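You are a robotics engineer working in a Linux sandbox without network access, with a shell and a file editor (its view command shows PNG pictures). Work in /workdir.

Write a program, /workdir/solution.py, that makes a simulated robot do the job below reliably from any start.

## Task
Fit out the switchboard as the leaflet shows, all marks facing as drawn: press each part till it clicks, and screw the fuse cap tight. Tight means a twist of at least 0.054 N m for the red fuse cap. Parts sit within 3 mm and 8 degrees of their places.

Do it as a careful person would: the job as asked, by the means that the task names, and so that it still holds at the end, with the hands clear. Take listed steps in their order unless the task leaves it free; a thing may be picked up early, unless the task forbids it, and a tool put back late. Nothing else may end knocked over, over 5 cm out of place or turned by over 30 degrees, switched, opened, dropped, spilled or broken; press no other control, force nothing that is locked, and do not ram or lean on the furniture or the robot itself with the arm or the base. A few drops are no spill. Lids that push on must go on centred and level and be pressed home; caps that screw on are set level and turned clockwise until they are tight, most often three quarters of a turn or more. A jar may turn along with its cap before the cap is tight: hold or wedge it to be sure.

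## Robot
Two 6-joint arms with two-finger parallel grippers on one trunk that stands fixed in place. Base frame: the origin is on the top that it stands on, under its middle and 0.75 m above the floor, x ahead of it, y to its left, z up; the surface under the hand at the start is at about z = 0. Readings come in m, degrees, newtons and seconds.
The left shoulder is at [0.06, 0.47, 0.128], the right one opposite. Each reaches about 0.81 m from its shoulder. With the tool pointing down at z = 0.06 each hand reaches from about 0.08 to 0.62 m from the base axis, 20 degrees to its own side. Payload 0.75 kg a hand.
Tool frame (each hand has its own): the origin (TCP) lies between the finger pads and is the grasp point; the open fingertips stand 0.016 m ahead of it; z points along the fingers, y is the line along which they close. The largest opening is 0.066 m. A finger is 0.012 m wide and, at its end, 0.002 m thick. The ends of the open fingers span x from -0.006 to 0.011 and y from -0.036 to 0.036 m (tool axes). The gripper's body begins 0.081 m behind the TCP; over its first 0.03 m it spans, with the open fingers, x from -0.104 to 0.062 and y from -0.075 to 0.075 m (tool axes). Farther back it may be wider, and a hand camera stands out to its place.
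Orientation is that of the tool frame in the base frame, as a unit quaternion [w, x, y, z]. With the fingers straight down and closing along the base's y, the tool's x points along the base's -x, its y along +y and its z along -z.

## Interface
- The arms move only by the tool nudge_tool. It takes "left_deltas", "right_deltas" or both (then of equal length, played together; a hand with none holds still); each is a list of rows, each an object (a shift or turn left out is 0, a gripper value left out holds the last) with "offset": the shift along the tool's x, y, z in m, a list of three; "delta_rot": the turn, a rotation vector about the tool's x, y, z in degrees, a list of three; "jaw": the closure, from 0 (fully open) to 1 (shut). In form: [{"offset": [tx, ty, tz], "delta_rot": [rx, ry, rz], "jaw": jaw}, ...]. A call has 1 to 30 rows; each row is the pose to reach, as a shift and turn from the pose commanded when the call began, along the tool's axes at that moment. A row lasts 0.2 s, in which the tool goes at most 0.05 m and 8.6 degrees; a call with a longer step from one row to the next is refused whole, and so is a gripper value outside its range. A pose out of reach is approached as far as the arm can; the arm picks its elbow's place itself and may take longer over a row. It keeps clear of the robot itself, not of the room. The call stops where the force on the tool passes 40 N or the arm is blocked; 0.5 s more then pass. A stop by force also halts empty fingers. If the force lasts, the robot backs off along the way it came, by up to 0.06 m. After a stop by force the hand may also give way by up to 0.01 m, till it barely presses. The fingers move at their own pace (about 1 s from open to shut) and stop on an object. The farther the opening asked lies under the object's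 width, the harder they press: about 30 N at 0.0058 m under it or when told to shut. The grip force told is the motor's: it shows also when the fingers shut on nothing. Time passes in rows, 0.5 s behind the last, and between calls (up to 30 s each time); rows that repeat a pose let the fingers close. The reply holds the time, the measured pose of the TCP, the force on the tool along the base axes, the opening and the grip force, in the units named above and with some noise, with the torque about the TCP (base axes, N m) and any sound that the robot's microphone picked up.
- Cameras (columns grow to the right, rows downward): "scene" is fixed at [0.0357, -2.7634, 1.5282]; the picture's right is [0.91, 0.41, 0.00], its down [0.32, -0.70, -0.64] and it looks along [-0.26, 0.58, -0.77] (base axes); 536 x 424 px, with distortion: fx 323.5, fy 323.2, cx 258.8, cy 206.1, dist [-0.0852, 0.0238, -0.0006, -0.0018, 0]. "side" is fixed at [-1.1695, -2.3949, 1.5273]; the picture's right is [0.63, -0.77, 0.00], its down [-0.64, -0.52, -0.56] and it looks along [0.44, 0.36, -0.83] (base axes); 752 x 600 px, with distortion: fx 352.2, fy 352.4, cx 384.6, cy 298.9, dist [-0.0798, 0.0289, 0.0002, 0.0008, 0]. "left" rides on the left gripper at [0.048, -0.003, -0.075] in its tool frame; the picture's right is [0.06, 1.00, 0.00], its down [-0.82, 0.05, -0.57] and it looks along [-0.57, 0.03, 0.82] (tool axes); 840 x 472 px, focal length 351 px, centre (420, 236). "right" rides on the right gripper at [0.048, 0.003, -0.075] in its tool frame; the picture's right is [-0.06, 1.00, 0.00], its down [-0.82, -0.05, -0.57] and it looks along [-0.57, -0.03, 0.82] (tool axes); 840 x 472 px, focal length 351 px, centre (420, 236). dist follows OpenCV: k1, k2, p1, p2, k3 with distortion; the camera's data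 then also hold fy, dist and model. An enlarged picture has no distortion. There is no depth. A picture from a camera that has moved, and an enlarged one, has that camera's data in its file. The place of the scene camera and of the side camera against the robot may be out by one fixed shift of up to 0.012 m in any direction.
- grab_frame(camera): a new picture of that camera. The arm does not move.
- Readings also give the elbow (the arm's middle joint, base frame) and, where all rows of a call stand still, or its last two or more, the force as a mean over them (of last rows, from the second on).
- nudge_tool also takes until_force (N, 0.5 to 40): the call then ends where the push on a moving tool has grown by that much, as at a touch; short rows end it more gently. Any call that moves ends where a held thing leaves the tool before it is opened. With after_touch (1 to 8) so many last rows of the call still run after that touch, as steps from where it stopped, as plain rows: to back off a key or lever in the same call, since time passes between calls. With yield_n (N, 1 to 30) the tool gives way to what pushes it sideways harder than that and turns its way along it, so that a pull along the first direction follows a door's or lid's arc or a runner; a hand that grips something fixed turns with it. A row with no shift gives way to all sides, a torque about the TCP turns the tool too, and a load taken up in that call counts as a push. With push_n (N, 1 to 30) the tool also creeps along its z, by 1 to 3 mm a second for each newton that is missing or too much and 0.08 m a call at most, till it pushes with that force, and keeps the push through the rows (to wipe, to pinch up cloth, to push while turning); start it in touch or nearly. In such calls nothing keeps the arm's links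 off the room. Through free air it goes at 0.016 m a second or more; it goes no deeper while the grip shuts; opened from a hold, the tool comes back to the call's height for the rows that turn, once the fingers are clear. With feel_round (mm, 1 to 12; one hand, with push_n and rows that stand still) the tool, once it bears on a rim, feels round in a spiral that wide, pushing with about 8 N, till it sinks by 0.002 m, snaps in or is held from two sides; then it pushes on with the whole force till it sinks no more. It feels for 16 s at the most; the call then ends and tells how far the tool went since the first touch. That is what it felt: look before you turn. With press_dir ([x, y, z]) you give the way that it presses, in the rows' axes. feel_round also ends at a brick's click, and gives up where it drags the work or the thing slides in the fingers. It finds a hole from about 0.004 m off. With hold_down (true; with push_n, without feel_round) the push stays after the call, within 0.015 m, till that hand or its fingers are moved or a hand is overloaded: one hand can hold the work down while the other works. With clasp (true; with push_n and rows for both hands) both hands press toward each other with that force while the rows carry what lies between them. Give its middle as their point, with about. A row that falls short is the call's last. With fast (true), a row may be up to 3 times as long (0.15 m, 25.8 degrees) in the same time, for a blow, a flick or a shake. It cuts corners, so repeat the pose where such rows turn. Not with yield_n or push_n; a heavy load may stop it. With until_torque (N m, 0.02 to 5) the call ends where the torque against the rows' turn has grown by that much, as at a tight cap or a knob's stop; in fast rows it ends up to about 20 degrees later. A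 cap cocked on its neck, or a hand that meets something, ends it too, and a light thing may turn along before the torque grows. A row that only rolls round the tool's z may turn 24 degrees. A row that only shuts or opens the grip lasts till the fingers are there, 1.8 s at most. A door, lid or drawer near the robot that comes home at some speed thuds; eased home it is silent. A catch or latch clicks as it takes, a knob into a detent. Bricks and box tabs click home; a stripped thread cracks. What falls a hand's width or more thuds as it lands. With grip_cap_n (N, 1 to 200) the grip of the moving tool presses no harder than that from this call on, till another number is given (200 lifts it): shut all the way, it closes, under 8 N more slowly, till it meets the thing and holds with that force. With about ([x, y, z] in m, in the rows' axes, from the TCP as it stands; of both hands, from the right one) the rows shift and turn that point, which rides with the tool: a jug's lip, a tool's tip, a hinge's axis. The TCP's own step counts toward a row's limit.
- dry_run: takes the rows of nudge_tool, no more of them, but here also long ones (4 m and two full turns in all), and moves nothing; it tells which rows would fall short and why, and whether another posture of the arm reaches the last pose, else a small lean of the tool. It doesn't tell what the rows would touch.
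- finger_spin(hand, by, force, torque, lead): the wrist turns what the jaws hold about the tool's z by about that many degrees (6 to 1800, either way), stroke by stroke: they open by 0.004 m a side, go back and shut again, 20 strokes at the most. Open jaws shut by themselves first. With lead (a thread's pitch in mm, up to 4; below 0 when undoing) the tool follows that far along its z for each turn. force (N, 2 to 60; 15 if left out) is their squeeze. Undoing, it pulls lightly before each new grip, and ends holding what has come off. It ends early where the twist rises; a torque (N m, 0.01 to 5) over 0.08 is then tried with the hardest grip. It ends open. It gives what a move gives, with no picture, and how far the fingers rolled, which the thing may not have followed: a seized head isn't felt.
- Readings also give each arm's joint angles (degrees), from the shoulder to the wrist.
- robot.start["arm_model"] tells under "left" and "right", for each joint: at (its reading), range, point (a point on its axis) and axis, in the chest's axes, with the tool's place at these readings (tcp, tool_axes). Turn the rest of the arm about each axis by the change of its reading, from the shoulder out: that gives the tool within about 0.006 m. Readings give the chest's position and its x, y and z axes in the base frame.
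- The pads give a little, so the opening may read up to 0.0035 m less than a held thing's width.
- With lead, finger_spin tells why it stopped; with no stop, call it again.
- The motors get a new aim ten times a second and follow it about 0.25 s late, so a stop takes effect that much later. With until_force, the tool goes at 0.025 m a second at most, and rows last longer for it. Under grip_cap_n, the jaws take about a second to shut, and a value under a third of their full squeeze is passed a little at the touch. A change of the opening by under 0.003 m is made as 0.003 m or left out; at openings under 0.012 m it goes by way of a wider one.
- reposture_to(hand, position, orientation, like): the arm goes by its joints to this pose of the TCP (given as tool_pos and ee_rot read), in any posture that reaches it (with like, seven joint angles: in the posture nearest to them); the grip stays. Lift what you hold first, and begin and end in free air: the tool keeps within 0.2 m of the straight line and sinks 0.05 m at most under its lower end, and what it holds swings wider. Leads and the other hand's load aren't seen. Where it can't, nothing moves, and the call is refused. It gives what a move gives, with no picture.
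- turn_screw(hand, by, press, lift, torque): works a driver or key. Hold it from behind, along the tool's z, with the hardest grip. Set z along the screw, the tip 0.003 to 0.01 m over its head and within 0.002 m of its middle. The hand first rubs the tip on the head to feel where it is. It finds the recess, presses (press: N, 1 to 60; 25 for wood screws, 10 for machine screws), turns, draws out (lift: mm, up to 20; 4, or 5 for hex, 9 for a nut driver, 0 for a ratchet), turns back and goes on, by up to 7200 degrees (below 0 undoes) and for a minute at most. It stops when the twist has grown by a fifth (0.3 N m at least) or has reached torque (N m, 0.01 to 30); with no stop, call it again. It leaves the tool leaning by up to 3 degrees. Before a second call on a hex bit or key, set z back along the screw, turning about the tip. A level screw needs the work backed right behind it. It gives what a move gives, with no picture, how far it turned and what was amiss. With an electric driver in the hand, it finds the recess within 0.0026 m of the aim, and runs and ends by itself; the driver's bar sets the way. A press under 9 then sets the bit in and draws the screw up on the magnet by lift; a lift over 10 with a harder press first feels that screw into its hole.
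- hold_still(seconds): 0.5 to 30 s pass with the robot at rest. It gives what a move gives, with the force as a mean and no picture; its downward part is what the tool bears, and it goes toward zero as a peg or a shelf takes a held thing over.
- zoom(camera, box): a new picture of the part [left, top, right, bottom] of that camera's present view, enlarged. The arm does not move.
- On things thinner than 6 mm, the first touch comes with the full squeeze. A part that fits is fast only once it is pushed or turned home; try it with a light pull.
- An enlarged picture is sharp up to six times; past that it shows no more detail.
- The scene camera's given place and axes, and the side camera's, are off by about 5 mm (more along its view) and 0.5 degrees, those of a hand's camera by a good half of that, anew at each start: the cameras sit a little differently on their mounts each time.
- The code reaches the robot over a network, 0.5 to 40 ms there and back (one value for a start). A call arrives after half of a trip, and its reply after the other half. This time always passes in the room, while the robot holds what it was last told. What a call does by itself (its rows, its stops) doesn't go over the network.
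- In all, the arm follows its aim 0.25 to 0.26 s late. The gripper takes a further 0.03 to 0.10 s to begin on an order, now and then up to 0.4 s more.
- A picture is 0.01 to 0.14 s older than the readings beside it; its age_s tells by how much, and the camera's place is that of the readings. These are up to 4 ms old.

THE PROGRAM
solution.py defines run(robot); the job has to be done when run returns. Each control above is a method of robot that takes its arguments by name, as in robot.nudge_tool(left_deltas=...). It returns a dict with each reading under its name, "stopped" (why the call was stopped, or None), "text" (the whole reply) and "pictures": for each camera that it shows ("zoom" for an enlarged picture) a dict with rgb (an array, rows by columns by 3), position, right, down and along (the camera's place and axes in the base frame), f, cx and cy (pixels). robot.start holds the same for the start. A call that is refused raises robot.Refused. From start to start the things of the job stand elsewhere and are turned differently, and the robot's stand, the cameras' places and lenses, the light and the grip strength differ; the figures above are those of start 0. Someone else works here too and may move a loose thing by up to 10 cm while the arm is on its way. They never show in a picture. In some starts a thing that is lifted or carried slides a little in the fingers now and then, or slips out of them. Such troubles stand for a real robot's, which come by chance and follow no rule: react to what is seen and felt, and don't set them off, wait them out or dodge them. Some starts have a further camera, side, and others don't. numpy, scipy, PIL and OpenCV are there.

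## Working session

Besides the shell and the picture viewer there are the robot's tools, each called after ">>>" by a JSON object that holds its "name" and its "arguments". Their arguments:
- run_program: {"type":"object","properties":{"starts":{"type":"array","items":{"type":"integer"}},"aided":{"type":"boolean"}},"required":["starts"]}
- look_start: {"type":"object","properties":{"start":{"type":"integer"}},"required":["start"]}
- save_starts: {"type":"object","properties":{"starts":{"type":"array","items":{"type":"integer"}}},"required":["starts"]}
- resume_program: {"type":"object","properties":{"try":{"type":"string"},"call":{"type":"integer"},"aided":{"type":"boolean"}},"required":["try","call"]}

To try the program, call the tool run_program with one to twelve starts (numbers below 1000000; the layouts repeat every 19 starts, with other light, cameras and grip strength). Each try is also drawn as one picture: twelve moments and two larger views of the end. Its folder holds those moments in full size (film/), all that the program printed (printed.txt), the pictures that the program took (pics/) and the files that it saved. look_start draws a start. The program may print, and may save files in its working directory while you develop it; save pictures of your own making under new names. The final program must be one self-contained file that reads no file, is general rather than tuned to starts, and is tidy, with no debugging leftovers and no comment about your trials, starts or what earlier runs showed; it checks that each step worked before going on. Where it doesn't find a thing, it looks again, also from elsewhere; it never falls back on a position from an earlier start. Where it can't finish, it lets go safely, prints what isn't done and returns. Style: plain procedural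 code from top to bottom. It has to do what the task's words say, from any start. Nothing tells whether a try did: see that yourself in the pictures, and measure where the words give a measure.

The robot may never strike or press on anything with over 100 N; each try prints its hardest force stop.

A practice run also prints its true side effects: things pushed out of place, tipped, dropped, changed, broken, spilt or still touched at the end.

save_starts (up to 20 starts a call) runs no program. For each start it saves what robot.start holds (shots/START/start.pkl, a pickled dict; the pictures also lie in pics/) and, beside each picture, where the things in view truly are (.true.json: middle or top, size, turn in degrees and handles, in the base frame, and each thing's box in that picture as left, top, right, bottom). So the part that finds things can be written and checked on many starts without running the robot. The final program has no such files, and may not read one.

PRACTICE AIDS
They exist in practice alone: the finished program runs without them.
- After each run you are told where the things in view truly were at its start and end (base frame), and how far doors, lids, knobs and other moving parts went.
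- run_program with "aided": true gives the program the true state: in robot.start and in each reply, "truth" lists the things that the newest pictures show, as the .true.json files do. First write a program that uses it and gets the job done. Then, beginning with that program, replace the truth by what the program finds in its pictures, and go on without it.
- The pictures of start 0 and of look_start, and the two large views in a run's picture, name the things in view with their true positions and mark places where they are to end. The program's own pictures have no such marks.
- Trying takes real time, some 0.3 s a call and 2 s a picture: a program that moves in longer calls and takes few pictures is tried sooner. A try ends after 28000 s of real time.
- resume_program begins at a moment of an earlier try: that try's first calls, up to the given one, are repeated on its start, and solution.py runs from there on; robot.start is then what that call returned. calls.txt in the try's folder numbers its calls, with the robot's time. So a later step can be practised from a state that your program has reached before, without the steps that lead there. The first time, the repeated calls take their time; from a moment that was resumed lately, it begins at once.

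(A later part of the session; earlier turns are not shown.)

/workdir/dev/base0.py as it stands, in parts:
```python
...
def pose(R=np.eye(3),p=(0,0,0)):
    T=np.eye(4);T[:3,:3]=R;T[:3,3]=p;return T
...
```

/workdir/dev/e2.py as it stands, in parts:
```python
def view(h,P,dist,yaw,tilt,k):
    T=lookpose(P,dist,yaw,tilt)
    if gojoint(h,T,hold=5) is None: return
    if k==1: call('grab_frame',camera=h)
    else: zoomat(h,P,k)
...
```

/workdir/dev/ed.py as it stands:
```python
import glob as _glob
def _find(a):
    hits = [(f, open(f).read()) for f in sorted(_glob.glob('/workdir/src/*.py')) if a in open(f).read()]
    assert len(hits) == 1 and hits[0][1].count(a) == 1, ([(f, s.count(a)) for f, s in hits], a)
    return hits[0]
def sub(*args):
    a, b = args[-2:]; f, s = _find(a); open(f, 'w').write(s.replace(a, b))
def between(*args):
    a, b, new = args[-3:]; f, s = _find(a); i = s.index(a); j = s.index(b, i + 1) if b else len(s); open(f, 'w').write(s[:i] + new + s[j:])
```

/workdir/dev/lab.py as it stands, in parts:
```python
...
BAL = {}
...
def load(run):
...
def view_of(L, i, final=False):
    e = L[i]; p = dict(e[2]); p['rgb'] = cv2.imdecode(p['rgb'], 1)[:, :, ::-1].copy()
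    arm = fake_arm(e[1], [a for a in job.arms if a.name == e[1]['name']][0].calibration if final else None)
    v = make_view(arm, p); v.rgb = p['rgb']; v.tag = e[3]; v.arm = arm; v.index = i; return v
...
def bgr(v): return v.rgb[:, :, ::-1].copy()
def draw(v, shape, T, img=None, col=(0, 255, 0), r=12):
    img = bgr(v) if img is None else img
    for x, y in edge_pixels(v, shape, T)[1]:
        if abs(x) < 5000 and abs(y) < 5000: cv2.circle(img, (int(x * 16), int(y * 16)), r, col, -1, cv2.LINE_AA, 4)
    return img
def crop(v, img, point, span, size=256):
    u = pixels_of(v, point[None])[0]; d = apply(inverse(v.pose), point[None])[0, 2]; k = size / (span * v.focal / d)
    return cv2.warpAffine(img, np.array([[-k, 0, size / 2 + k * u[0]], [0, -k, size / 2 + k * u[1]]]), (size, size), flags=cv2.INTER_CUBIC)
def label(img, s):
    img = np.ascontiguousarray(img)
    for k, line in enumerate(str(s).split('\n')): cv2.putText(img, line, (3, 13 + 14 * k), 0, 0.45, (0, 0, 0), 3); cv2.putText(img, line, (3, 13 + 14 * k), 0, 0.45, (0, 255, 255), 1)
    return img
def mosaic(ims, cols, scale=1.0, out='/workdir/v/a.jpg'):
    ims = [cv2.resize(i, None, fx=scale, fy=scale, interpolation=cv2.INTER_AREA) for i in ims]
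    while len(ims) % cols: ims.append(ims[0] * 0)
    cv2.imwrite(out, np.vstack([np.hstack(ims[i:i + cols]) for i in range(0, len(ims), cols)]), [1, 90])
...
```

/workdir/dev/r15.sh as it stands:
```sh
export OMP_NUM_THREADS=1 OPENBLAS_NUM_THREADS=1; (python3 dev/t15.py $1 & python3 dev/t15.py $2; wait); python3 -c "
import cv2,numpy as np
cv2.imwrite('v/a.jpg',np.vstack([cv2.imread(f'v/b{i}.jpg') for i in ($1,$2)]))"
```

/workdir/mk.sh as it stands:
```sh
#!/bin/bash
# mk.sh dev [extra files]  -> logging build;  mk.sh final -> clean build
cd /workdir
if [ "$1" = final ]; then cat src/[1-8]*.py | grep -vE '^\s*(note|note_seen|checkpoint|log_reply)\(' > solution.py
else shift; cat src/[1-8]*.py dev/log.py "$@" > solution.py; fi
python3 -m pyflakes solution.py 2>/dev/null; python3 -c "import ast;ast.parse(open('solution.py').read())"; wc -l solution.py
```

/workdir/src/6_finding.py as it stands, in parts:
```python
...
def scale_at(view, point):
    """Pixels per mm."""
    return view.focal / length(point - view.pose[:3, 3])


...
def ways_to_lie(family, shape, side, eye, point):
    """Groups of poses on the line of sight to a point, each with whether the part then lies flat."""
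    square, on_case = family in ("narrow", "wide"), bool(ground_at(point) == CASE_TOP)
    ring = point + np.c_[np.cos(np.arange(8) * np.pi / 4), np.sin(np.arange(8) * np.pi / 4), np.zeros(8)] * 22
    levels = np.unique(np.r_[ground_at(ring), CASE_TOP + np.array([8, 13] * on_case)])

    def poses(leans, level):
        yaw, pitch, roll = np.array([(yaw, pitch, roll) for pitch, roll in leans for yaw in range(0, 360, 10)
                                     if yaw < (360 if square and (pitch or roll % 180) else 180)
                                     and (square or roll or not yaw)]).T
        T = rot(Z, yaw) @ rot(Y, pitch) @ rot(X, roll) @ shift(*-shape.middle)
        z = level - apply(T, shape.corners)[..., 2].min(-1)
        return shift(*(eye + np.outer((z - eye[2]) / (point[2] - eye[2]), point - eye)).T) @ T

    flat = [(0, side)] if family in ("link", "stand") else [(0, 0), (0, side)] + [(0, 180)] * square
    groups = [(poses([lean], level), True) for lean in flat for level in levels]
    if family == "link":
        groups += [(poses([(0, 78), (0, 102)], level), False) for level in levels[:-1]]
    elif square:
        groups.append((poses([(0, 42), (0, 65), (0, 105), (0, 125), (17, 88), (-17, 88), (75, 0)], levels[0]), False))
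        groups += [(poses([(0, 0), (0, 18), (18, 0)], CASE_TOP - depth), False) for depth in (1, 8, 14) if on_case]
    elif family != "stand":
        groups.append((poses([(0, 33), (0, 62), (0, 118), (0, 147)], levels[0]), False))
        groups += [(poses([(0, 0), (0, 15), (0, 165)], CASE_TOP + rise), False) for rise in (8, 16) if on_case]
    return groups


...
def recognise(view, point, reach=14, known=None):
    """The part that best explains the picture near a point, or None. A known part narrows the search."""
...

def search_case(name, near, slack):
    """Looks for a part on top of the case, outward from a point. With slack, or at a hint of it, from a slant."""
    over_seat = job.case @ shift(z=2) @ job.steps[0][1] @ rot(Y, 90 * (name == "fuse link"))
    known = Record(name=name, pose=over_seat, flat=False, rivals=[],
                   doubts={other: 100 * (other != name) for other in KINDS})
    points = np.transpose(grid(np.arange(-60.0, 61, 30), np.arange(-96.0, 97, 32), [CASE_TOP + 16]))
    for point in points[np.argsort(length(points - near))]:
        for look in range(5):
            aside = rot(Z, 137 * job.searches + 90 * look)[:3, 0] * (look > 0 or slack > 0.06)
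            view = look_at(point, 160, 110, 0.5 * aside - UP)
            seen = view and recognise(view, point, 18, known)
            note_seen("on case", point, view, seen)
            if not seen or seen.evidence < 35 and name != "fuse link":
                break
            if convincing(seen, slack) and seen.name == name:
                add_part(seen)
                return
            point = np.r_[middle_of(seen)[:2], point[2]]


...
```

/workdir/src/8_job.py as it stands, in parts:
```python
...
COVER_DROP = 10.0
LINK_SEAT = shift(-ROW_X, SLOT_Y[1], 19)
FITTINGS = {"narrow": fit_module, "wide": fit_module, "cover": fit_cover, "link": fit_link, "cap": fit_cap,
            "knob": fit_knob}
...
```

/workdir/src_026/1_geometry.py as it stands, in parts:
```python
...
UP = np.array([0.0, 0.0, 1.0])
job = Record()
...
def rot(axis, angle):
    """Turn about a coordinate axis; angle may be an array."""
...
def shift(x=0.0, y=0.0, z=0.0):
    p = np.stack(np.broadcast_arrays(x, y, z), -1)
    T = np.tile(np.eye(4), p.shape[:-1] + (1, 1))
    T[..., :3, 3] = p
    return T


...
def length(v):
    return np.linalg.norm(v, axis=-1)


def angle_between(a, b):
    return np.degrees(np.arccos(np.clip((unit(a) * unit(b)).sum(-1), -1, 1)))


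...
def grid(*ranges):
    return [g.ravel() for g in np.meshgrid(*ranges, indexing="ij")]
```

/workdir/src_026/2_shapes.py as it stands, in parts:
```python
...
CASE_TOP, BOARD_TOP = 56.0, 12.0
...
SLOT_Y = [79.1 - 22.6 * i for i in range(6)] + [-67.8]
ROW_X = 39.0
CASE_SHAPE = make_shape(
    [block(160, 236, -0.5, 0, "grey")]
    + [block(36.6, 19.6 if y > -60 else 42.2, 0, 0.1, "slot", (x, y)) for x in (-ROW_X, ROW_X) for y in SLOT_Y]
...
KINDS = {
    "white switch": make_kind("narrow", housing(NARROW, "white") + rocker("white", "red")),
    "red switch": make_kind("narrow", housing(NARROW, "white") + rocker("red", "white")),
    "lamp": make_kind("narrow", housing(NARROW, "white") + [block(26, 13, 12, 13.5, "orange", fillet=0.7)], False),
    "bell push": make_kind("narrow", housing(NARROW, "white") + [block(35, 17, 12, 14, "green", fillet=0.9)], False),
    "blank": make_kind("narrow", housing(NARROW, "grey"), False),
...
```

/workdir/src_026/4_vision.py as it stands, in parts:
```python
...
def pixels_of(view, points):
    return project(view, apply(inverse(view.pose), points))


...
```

View /workdir/v/a.jpg

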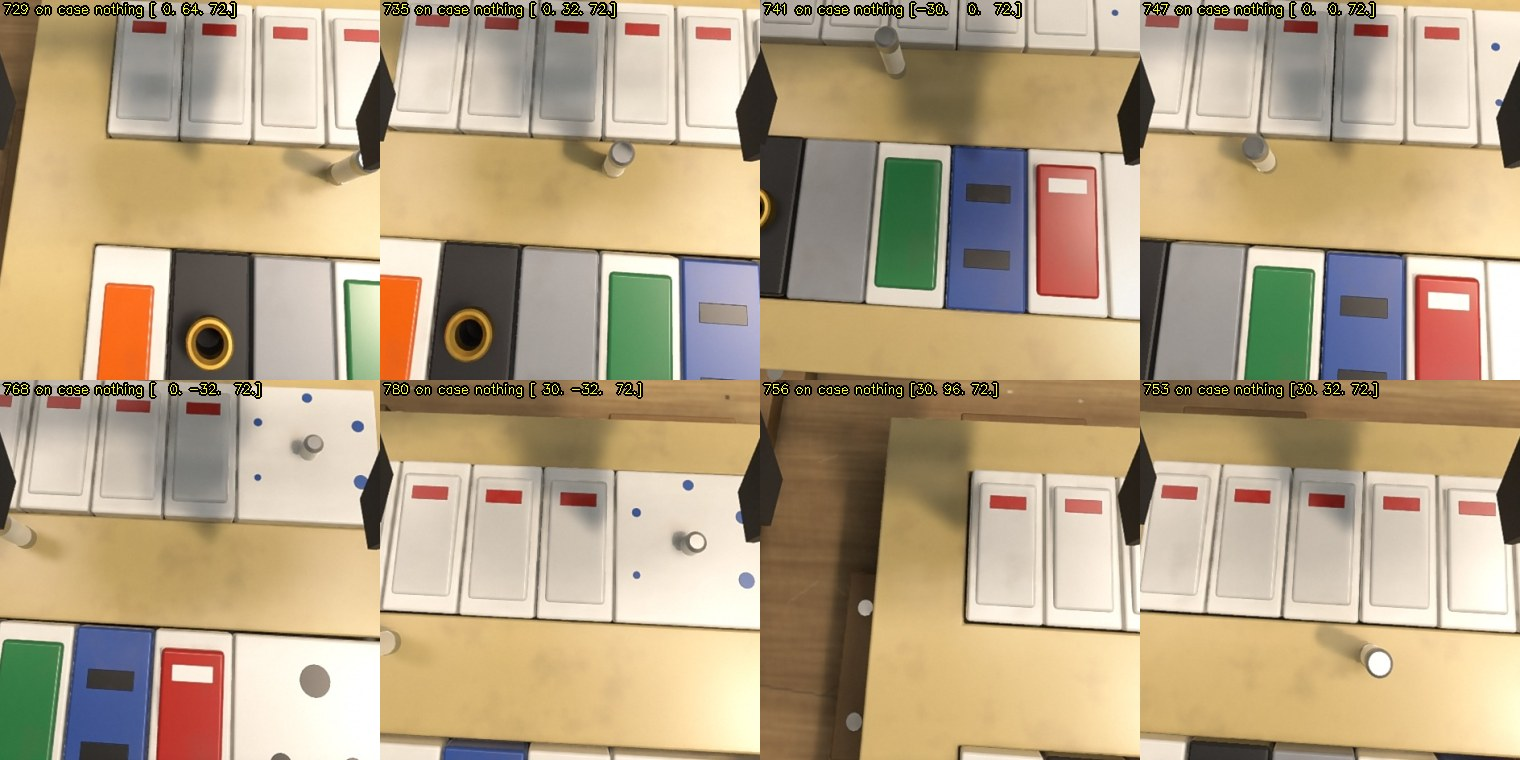

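```bash
cd /workdir && python3 - <<'EOF'
exec(open('dev/ed.py').read())
sub('''    flat = [(0, side)] if family in ("link", "stand") else [(0, 0), (0, side)] + [(0, 180)] * square
''','''    flat = [(0, 0)] * (family != "link" or on_case) + [(0, side)] * (side > 0) + [(0, 180)] * square
''')
EOF
cat > dev/d4.py <<'EOF'
exec(open('/workdir/dev/lab.py').read())
from multiprocessing import Pool
run='029_start120'; L=pickle.load(open(f'/workdir/runs/{run}/log.pkl','rb'))
vars(job).update(pickle.load(open(f'/workdir/runs/{run}/state_1261.pkl','rb')))
for a in job.arms: BAL[a.name]=a.balance
lines=[l for l in open(f'/workdir/runs/{run}/notes.txt') if 'on case' in l and 1297<=int(l.split()[0])<=1343]
def one(l):
    i=int(l.split('#')[1]); v=view_of(L,i); name='fuse link'
    pts=np.transpose(grid(np.arange(-60.0, 61, 30), np.arange(-96.0, 97, 32), [CASE_TOP + 16]))
    pt=pts[length(pixels_of(v,pts)-np.array([420,236])).argmin()]
    over_seat = job.case @ shift(z=2) @ job.steps[0][1] @ rot(Y, 90)
    known=Record(name=name,pose=over_seat,flat=False,rivals=[],doubts={n:100*(n!=name) for n in KINDS})
    t=time.time(); p=recognise(v,pt,18,known)
    txt=f'{i}\n'+(f'{p.pose[:3,3].round()} t{angle_between(p.pose[:3,2],UP):.0f}\ns{p.share:.2f} e{p.evidence:.0f}' if p else 'None')+f' {time.time()-t:.0f}s'
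    return label(crop(v,draw(v,KINDS[p.name].shape,p.pose,r=20) if p else bgr(v),pt,105,190),txt)
with Pool(2) as P: mosaic(P.map(one,lines),8)
EOF
python3 dev/d4.py
```

```text
(no output)
```

View /workdir/v/a.jpg

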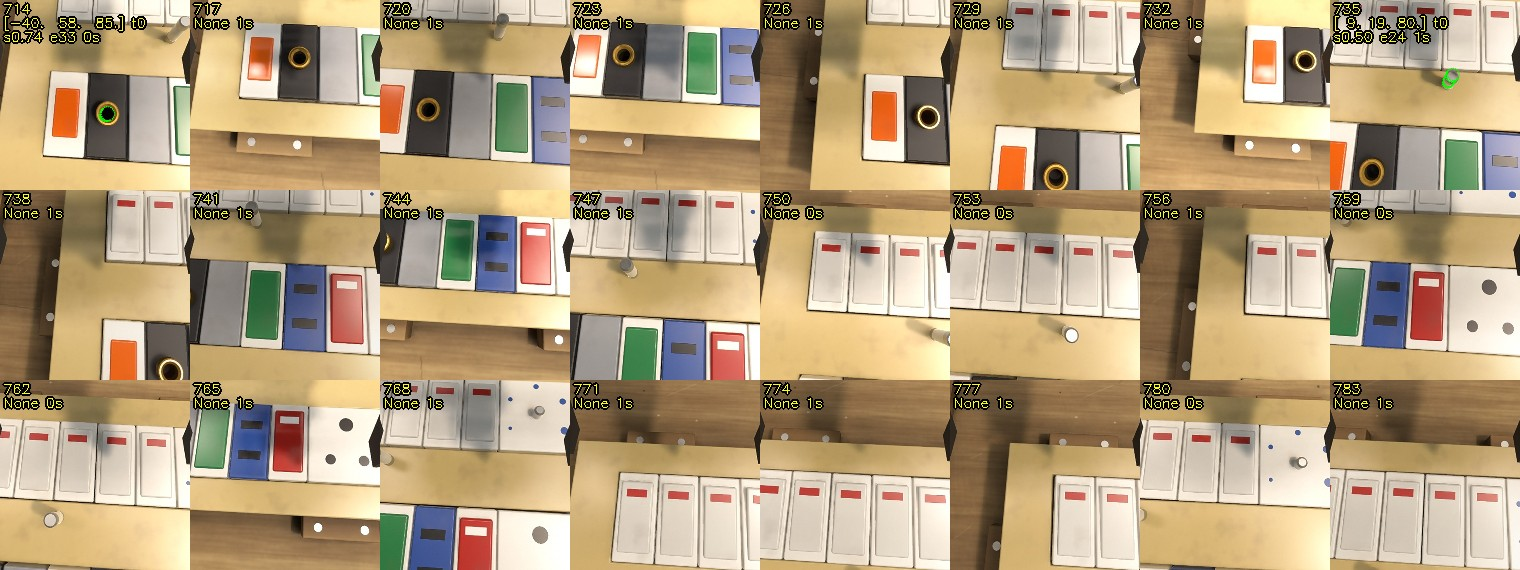

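```bash
cd /workdir && cat dev/x12.py; sed -n 205,235p runs/029_start120/notes.txt | cut -c1-160
```

```text
# stress test: drops the link again and again, then cap and knob (resume at the cover's checkpoint)
STATE = '/workdir/runs/024_start120/state_702.pkl'
LINK = [(-20, -230, 60), (-39.3, 56.3, 104), (10, 20, 112), (-100, 250, 60), (-160, 60, 50), (60, -200, 70)]
DROPS = {'fuse link': [], 'fuse cap': [(-20, 75, 112)], 'knob': [(10, -30, 108), (-20, 20, 110)]}
_lower_in = lower_in
def lower_in(move, high, low, aim, blocked):
    arm = move.arm
    if not DROPS.get(arm.held.name): return _lower_in(move, high, low, aim, blocked)
    d = DROPS[arm.held.name].pop(0)
    T = job.case @ move.seat; T[:3, 3] = d
    travel(arm, joints_for(arm, T @ inverse(arm.in_hand)))
    note('   !! INJECT drop', arm.held.name, (tool_pose(arm) @ arm.in_hand)[:3, 3]); checkpoint('drop')
    set_jaws(arm, arm.width + 8); arm.grip = 200
    return None
def _run(robot):
    restore(robot, STATE); job.calls = 702
    while job.steps:
        name, seat = job.steps[0]
        built = job.built
        if not install(name, seat): note('   !! GAVE UP', name); print('gave up', name)
        elif name == 'fuse link' and LINK:
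            note('   !! LINK FITTED'); job.built = built; job.failures = []
            part = [p for p in job.parts if p.name == name and p.seat is not None][0]; part.seat = None
            move = plan_move(part, job.case @ seat)
            travel(move.arm, joints_for(move.arm, part.pose @ move.grasp @ shift(z=-STANDOFF)), OPEN)
            if pick_up(part, move, 0):
                move.seat = seat; DROPS[name].append(LINK.pop(0)); lower_in(move, 0, 0, 0, 0); look_for_dropped(move.arm, 0)
                if part.seat is not None:
                    note('   !! FELL HOME'); job.built = built; part.seat = None
                    move = plan_move(part, job.case @ seat)
                    travel(move.arm, joints_for(move.arm, part.pose @ move.grasp @ shift(z=-STANDOFF)), OPEN)
                    if pick_up(part, move, 0):
                        move.seat = seat; DROPS[name].append(LINK.pop(0)); lower_in(move, 0, 0, 0, 0); look_for_dropped(move.arm, 0)
            continue
        del job.steps[0]
    print(DROPS, LINK)
1154 2157 case [-1.2  0.9 -0.2  0.  -0.   0.1] 0.46 #531
1162 2168 hover [ 0.5 -0.1  0.7] [ 0.2  4.5 -1.1] [ 82.5  46.4  60.8 -68.4  48.3  86.4]
1163 2170 down [0.9 0.  3.6] [0.1 2.1 0.3]
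1164 2172 pushed [1.8 0.5 0.1] [-2.3 -3.6  6.1]
1170 2185 bore 150.65404 #548
1170 2185    !! LINK FITTED
1174 2193 at grasp [-0.2  0.2  0.3] [-1.6  0.8 -0.3]
1175 2194 gripped 5.00 33.20
1177 2201    !! INJECT drop fuse link [  8.6  19.  112.2]
1177 2201 checkpoint drop rss 173
1178 2202    !! dropped fuse link [  5.8  18.8 134.6]
1181 2206 bore 46.270016 #560
1183 2208 bore 7.741902 #563
1185 2210 bore 5.088221 #566
1185 2210 search near [  8.7  18.9 112.2]
1193 2222 on case nothing [ 0. 32. 72.] #575
1195 2224 on case nothing [ 0.  0. 72.] #578
1197 2226 on case nothing [30. 32. 72.] #581
1199 2228 on case nothing [30.  0. 72.] #584
1201 2230 on case nothing [-30.  32.  72.] #587
1203 2232 on case nothing [-30.   0.  72.] #590
1205 2235 on case nothing [ 0. 64. 72.] #593
1207 2237 on case nothing [30. 64. 72.] #596
1209 2239 on case nothing [  0. -32.  72.] #599
1211 2242 on case nothing [60. 32. 72.] #602
1213 2244 on case nothing [60.  0. 72.] #605
1215 2246 on case nothing [ 30. -32.  72.] #608
1217 2248 on case nothing [-30.  64.  72.] #611
1219 2251 on case nothing [-30. -32.  72.] #614
1221 2253 on case nothing [60. 64. 72.] #617
1223 2256 on case nothing [-60.  32.  72.] #620
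```

```bash
cd /workdir && python3 - <<'EOF'
exec(open('dev/ed.py').read())
sub('''def search_case(name, near, slack):''','''def hide_bore(view):
    """The empty bore of the fuse holder looks like the end of a link."""
    mouth = (job.case @ LINK_SEAT)[:3, 3]
    cv2.circle(view.free, pixels_of(view, mouth[None])[0].astype(int).tolist(), int(6 * scale_at(view, mouth)), 0, -1)


def search_case(name, near, slack):''')
sub('''            seen = view and recognise(view, point, 18, known)
''','''            if view and name == "fuse link":
                hide_bore(view)
            seen = view and recognise(view, point, 18, known)
''')
sub('''LINK_SEAT = shift(-ROW_X, SLOT_Y[1], 19)
''','')
sub('''ROW_X = 39.0
''','''ROW_X = 39.0
LINK_SEAT = shift(-ROW_X, SLOT_Y[1], 19)
''')
EOF
sed -i 's/    t=time.time(); p=recognise/    hide_bore(v); t=time.time(); p=recognise/; s/1297<=int(l.split()\[0\])<=1343\]/(1193<=int(l.split()[0])<=1211 or 1297<=int(l.split()[0])<=1319 or 760<=int(l.split()[0])<=800)]/' dev/d4.py; python3 dev/d4.py; grep -n "on case" runs/029_start120/notes.txt | head -8
```

```text
36:773 1478 on case nothing [-30.  64.  72.] #82
37:775 1480 on case nothing [-30.  32.  72.] #85
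38:777 1482 on case fuse link [-57.9  67.7  71.2] t85 d4.3 0.67 e67 [] #88
51:799 1517 on case fuse link [-57.3  68.8  71.8] t90 d5.5 0.58 e43 [] #114
85:877 1668 on case fuse link [-64.9  60.7  69.6] t80 d5.9 0.71 e76 [] #205
113:937 1782 on case nothing [-30.  64.  72.] #273
114:939 1784 on case nothing [-60.  64.  72.] #276
115:941 1786 on case nothing [-30.  32.  72.] #279
```

View /workdir/v/a.jpg

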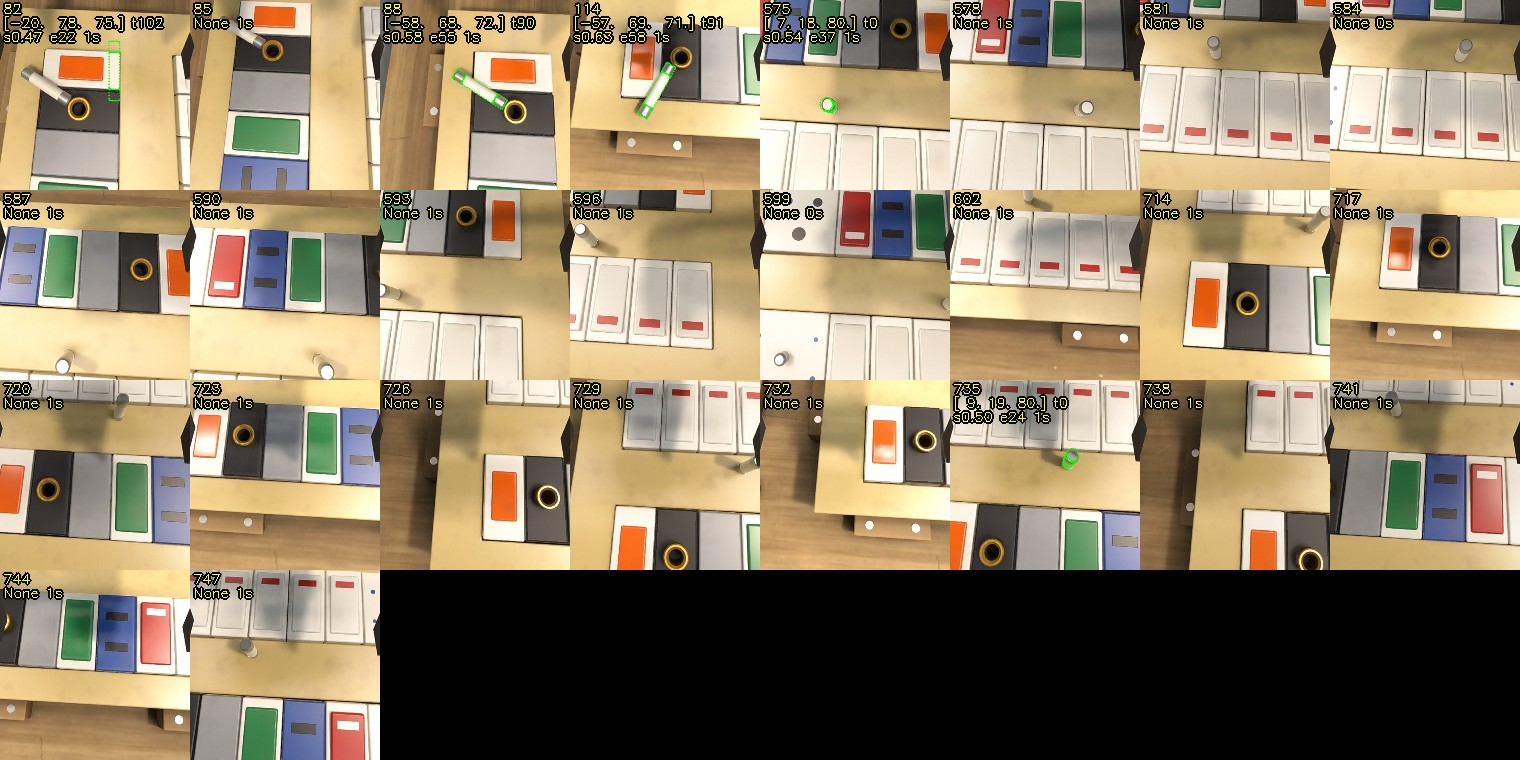

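```bash
cd /workdir && python3 - <<'EOF'
exec(open('dev/ed.py').read())
sub('''    flat = [(0, 0)] * (family != "link" or on_case) + [(0, side)] * (side > 0) + [(0, 180)] * square
''','''    may_stand = family != "link" or job.steps[0][0] == "fuse link"
    flat = [(0, 0)] * may_stand + [(0, side)] * (side > 0) + [(0, 180)] * square
''')
EOF
awk 'length>120{print FILENAME": "FNR}' src/*.py; bash dev/r15.sh 0 1 2>&1 | tail -6; ./mk.sh dev; rm -rf src_030; cp -r src src_030
```

```text
1 172 170.0 1.867772207139535 [[98.91, 112.29, 186.55, 443.71], [0.45, 0.57, 0.61, 0.76], [0.0, 4.54, 16.89, 54.99]]
0 172 165.0 1.879155285133721 [[100.65, 108.7, 162.04, 412.47], [0.42, 0.51, 0.55, 0.65], [0.0, 2.7, 13.9, 57.05]]
1944 solution.py
```

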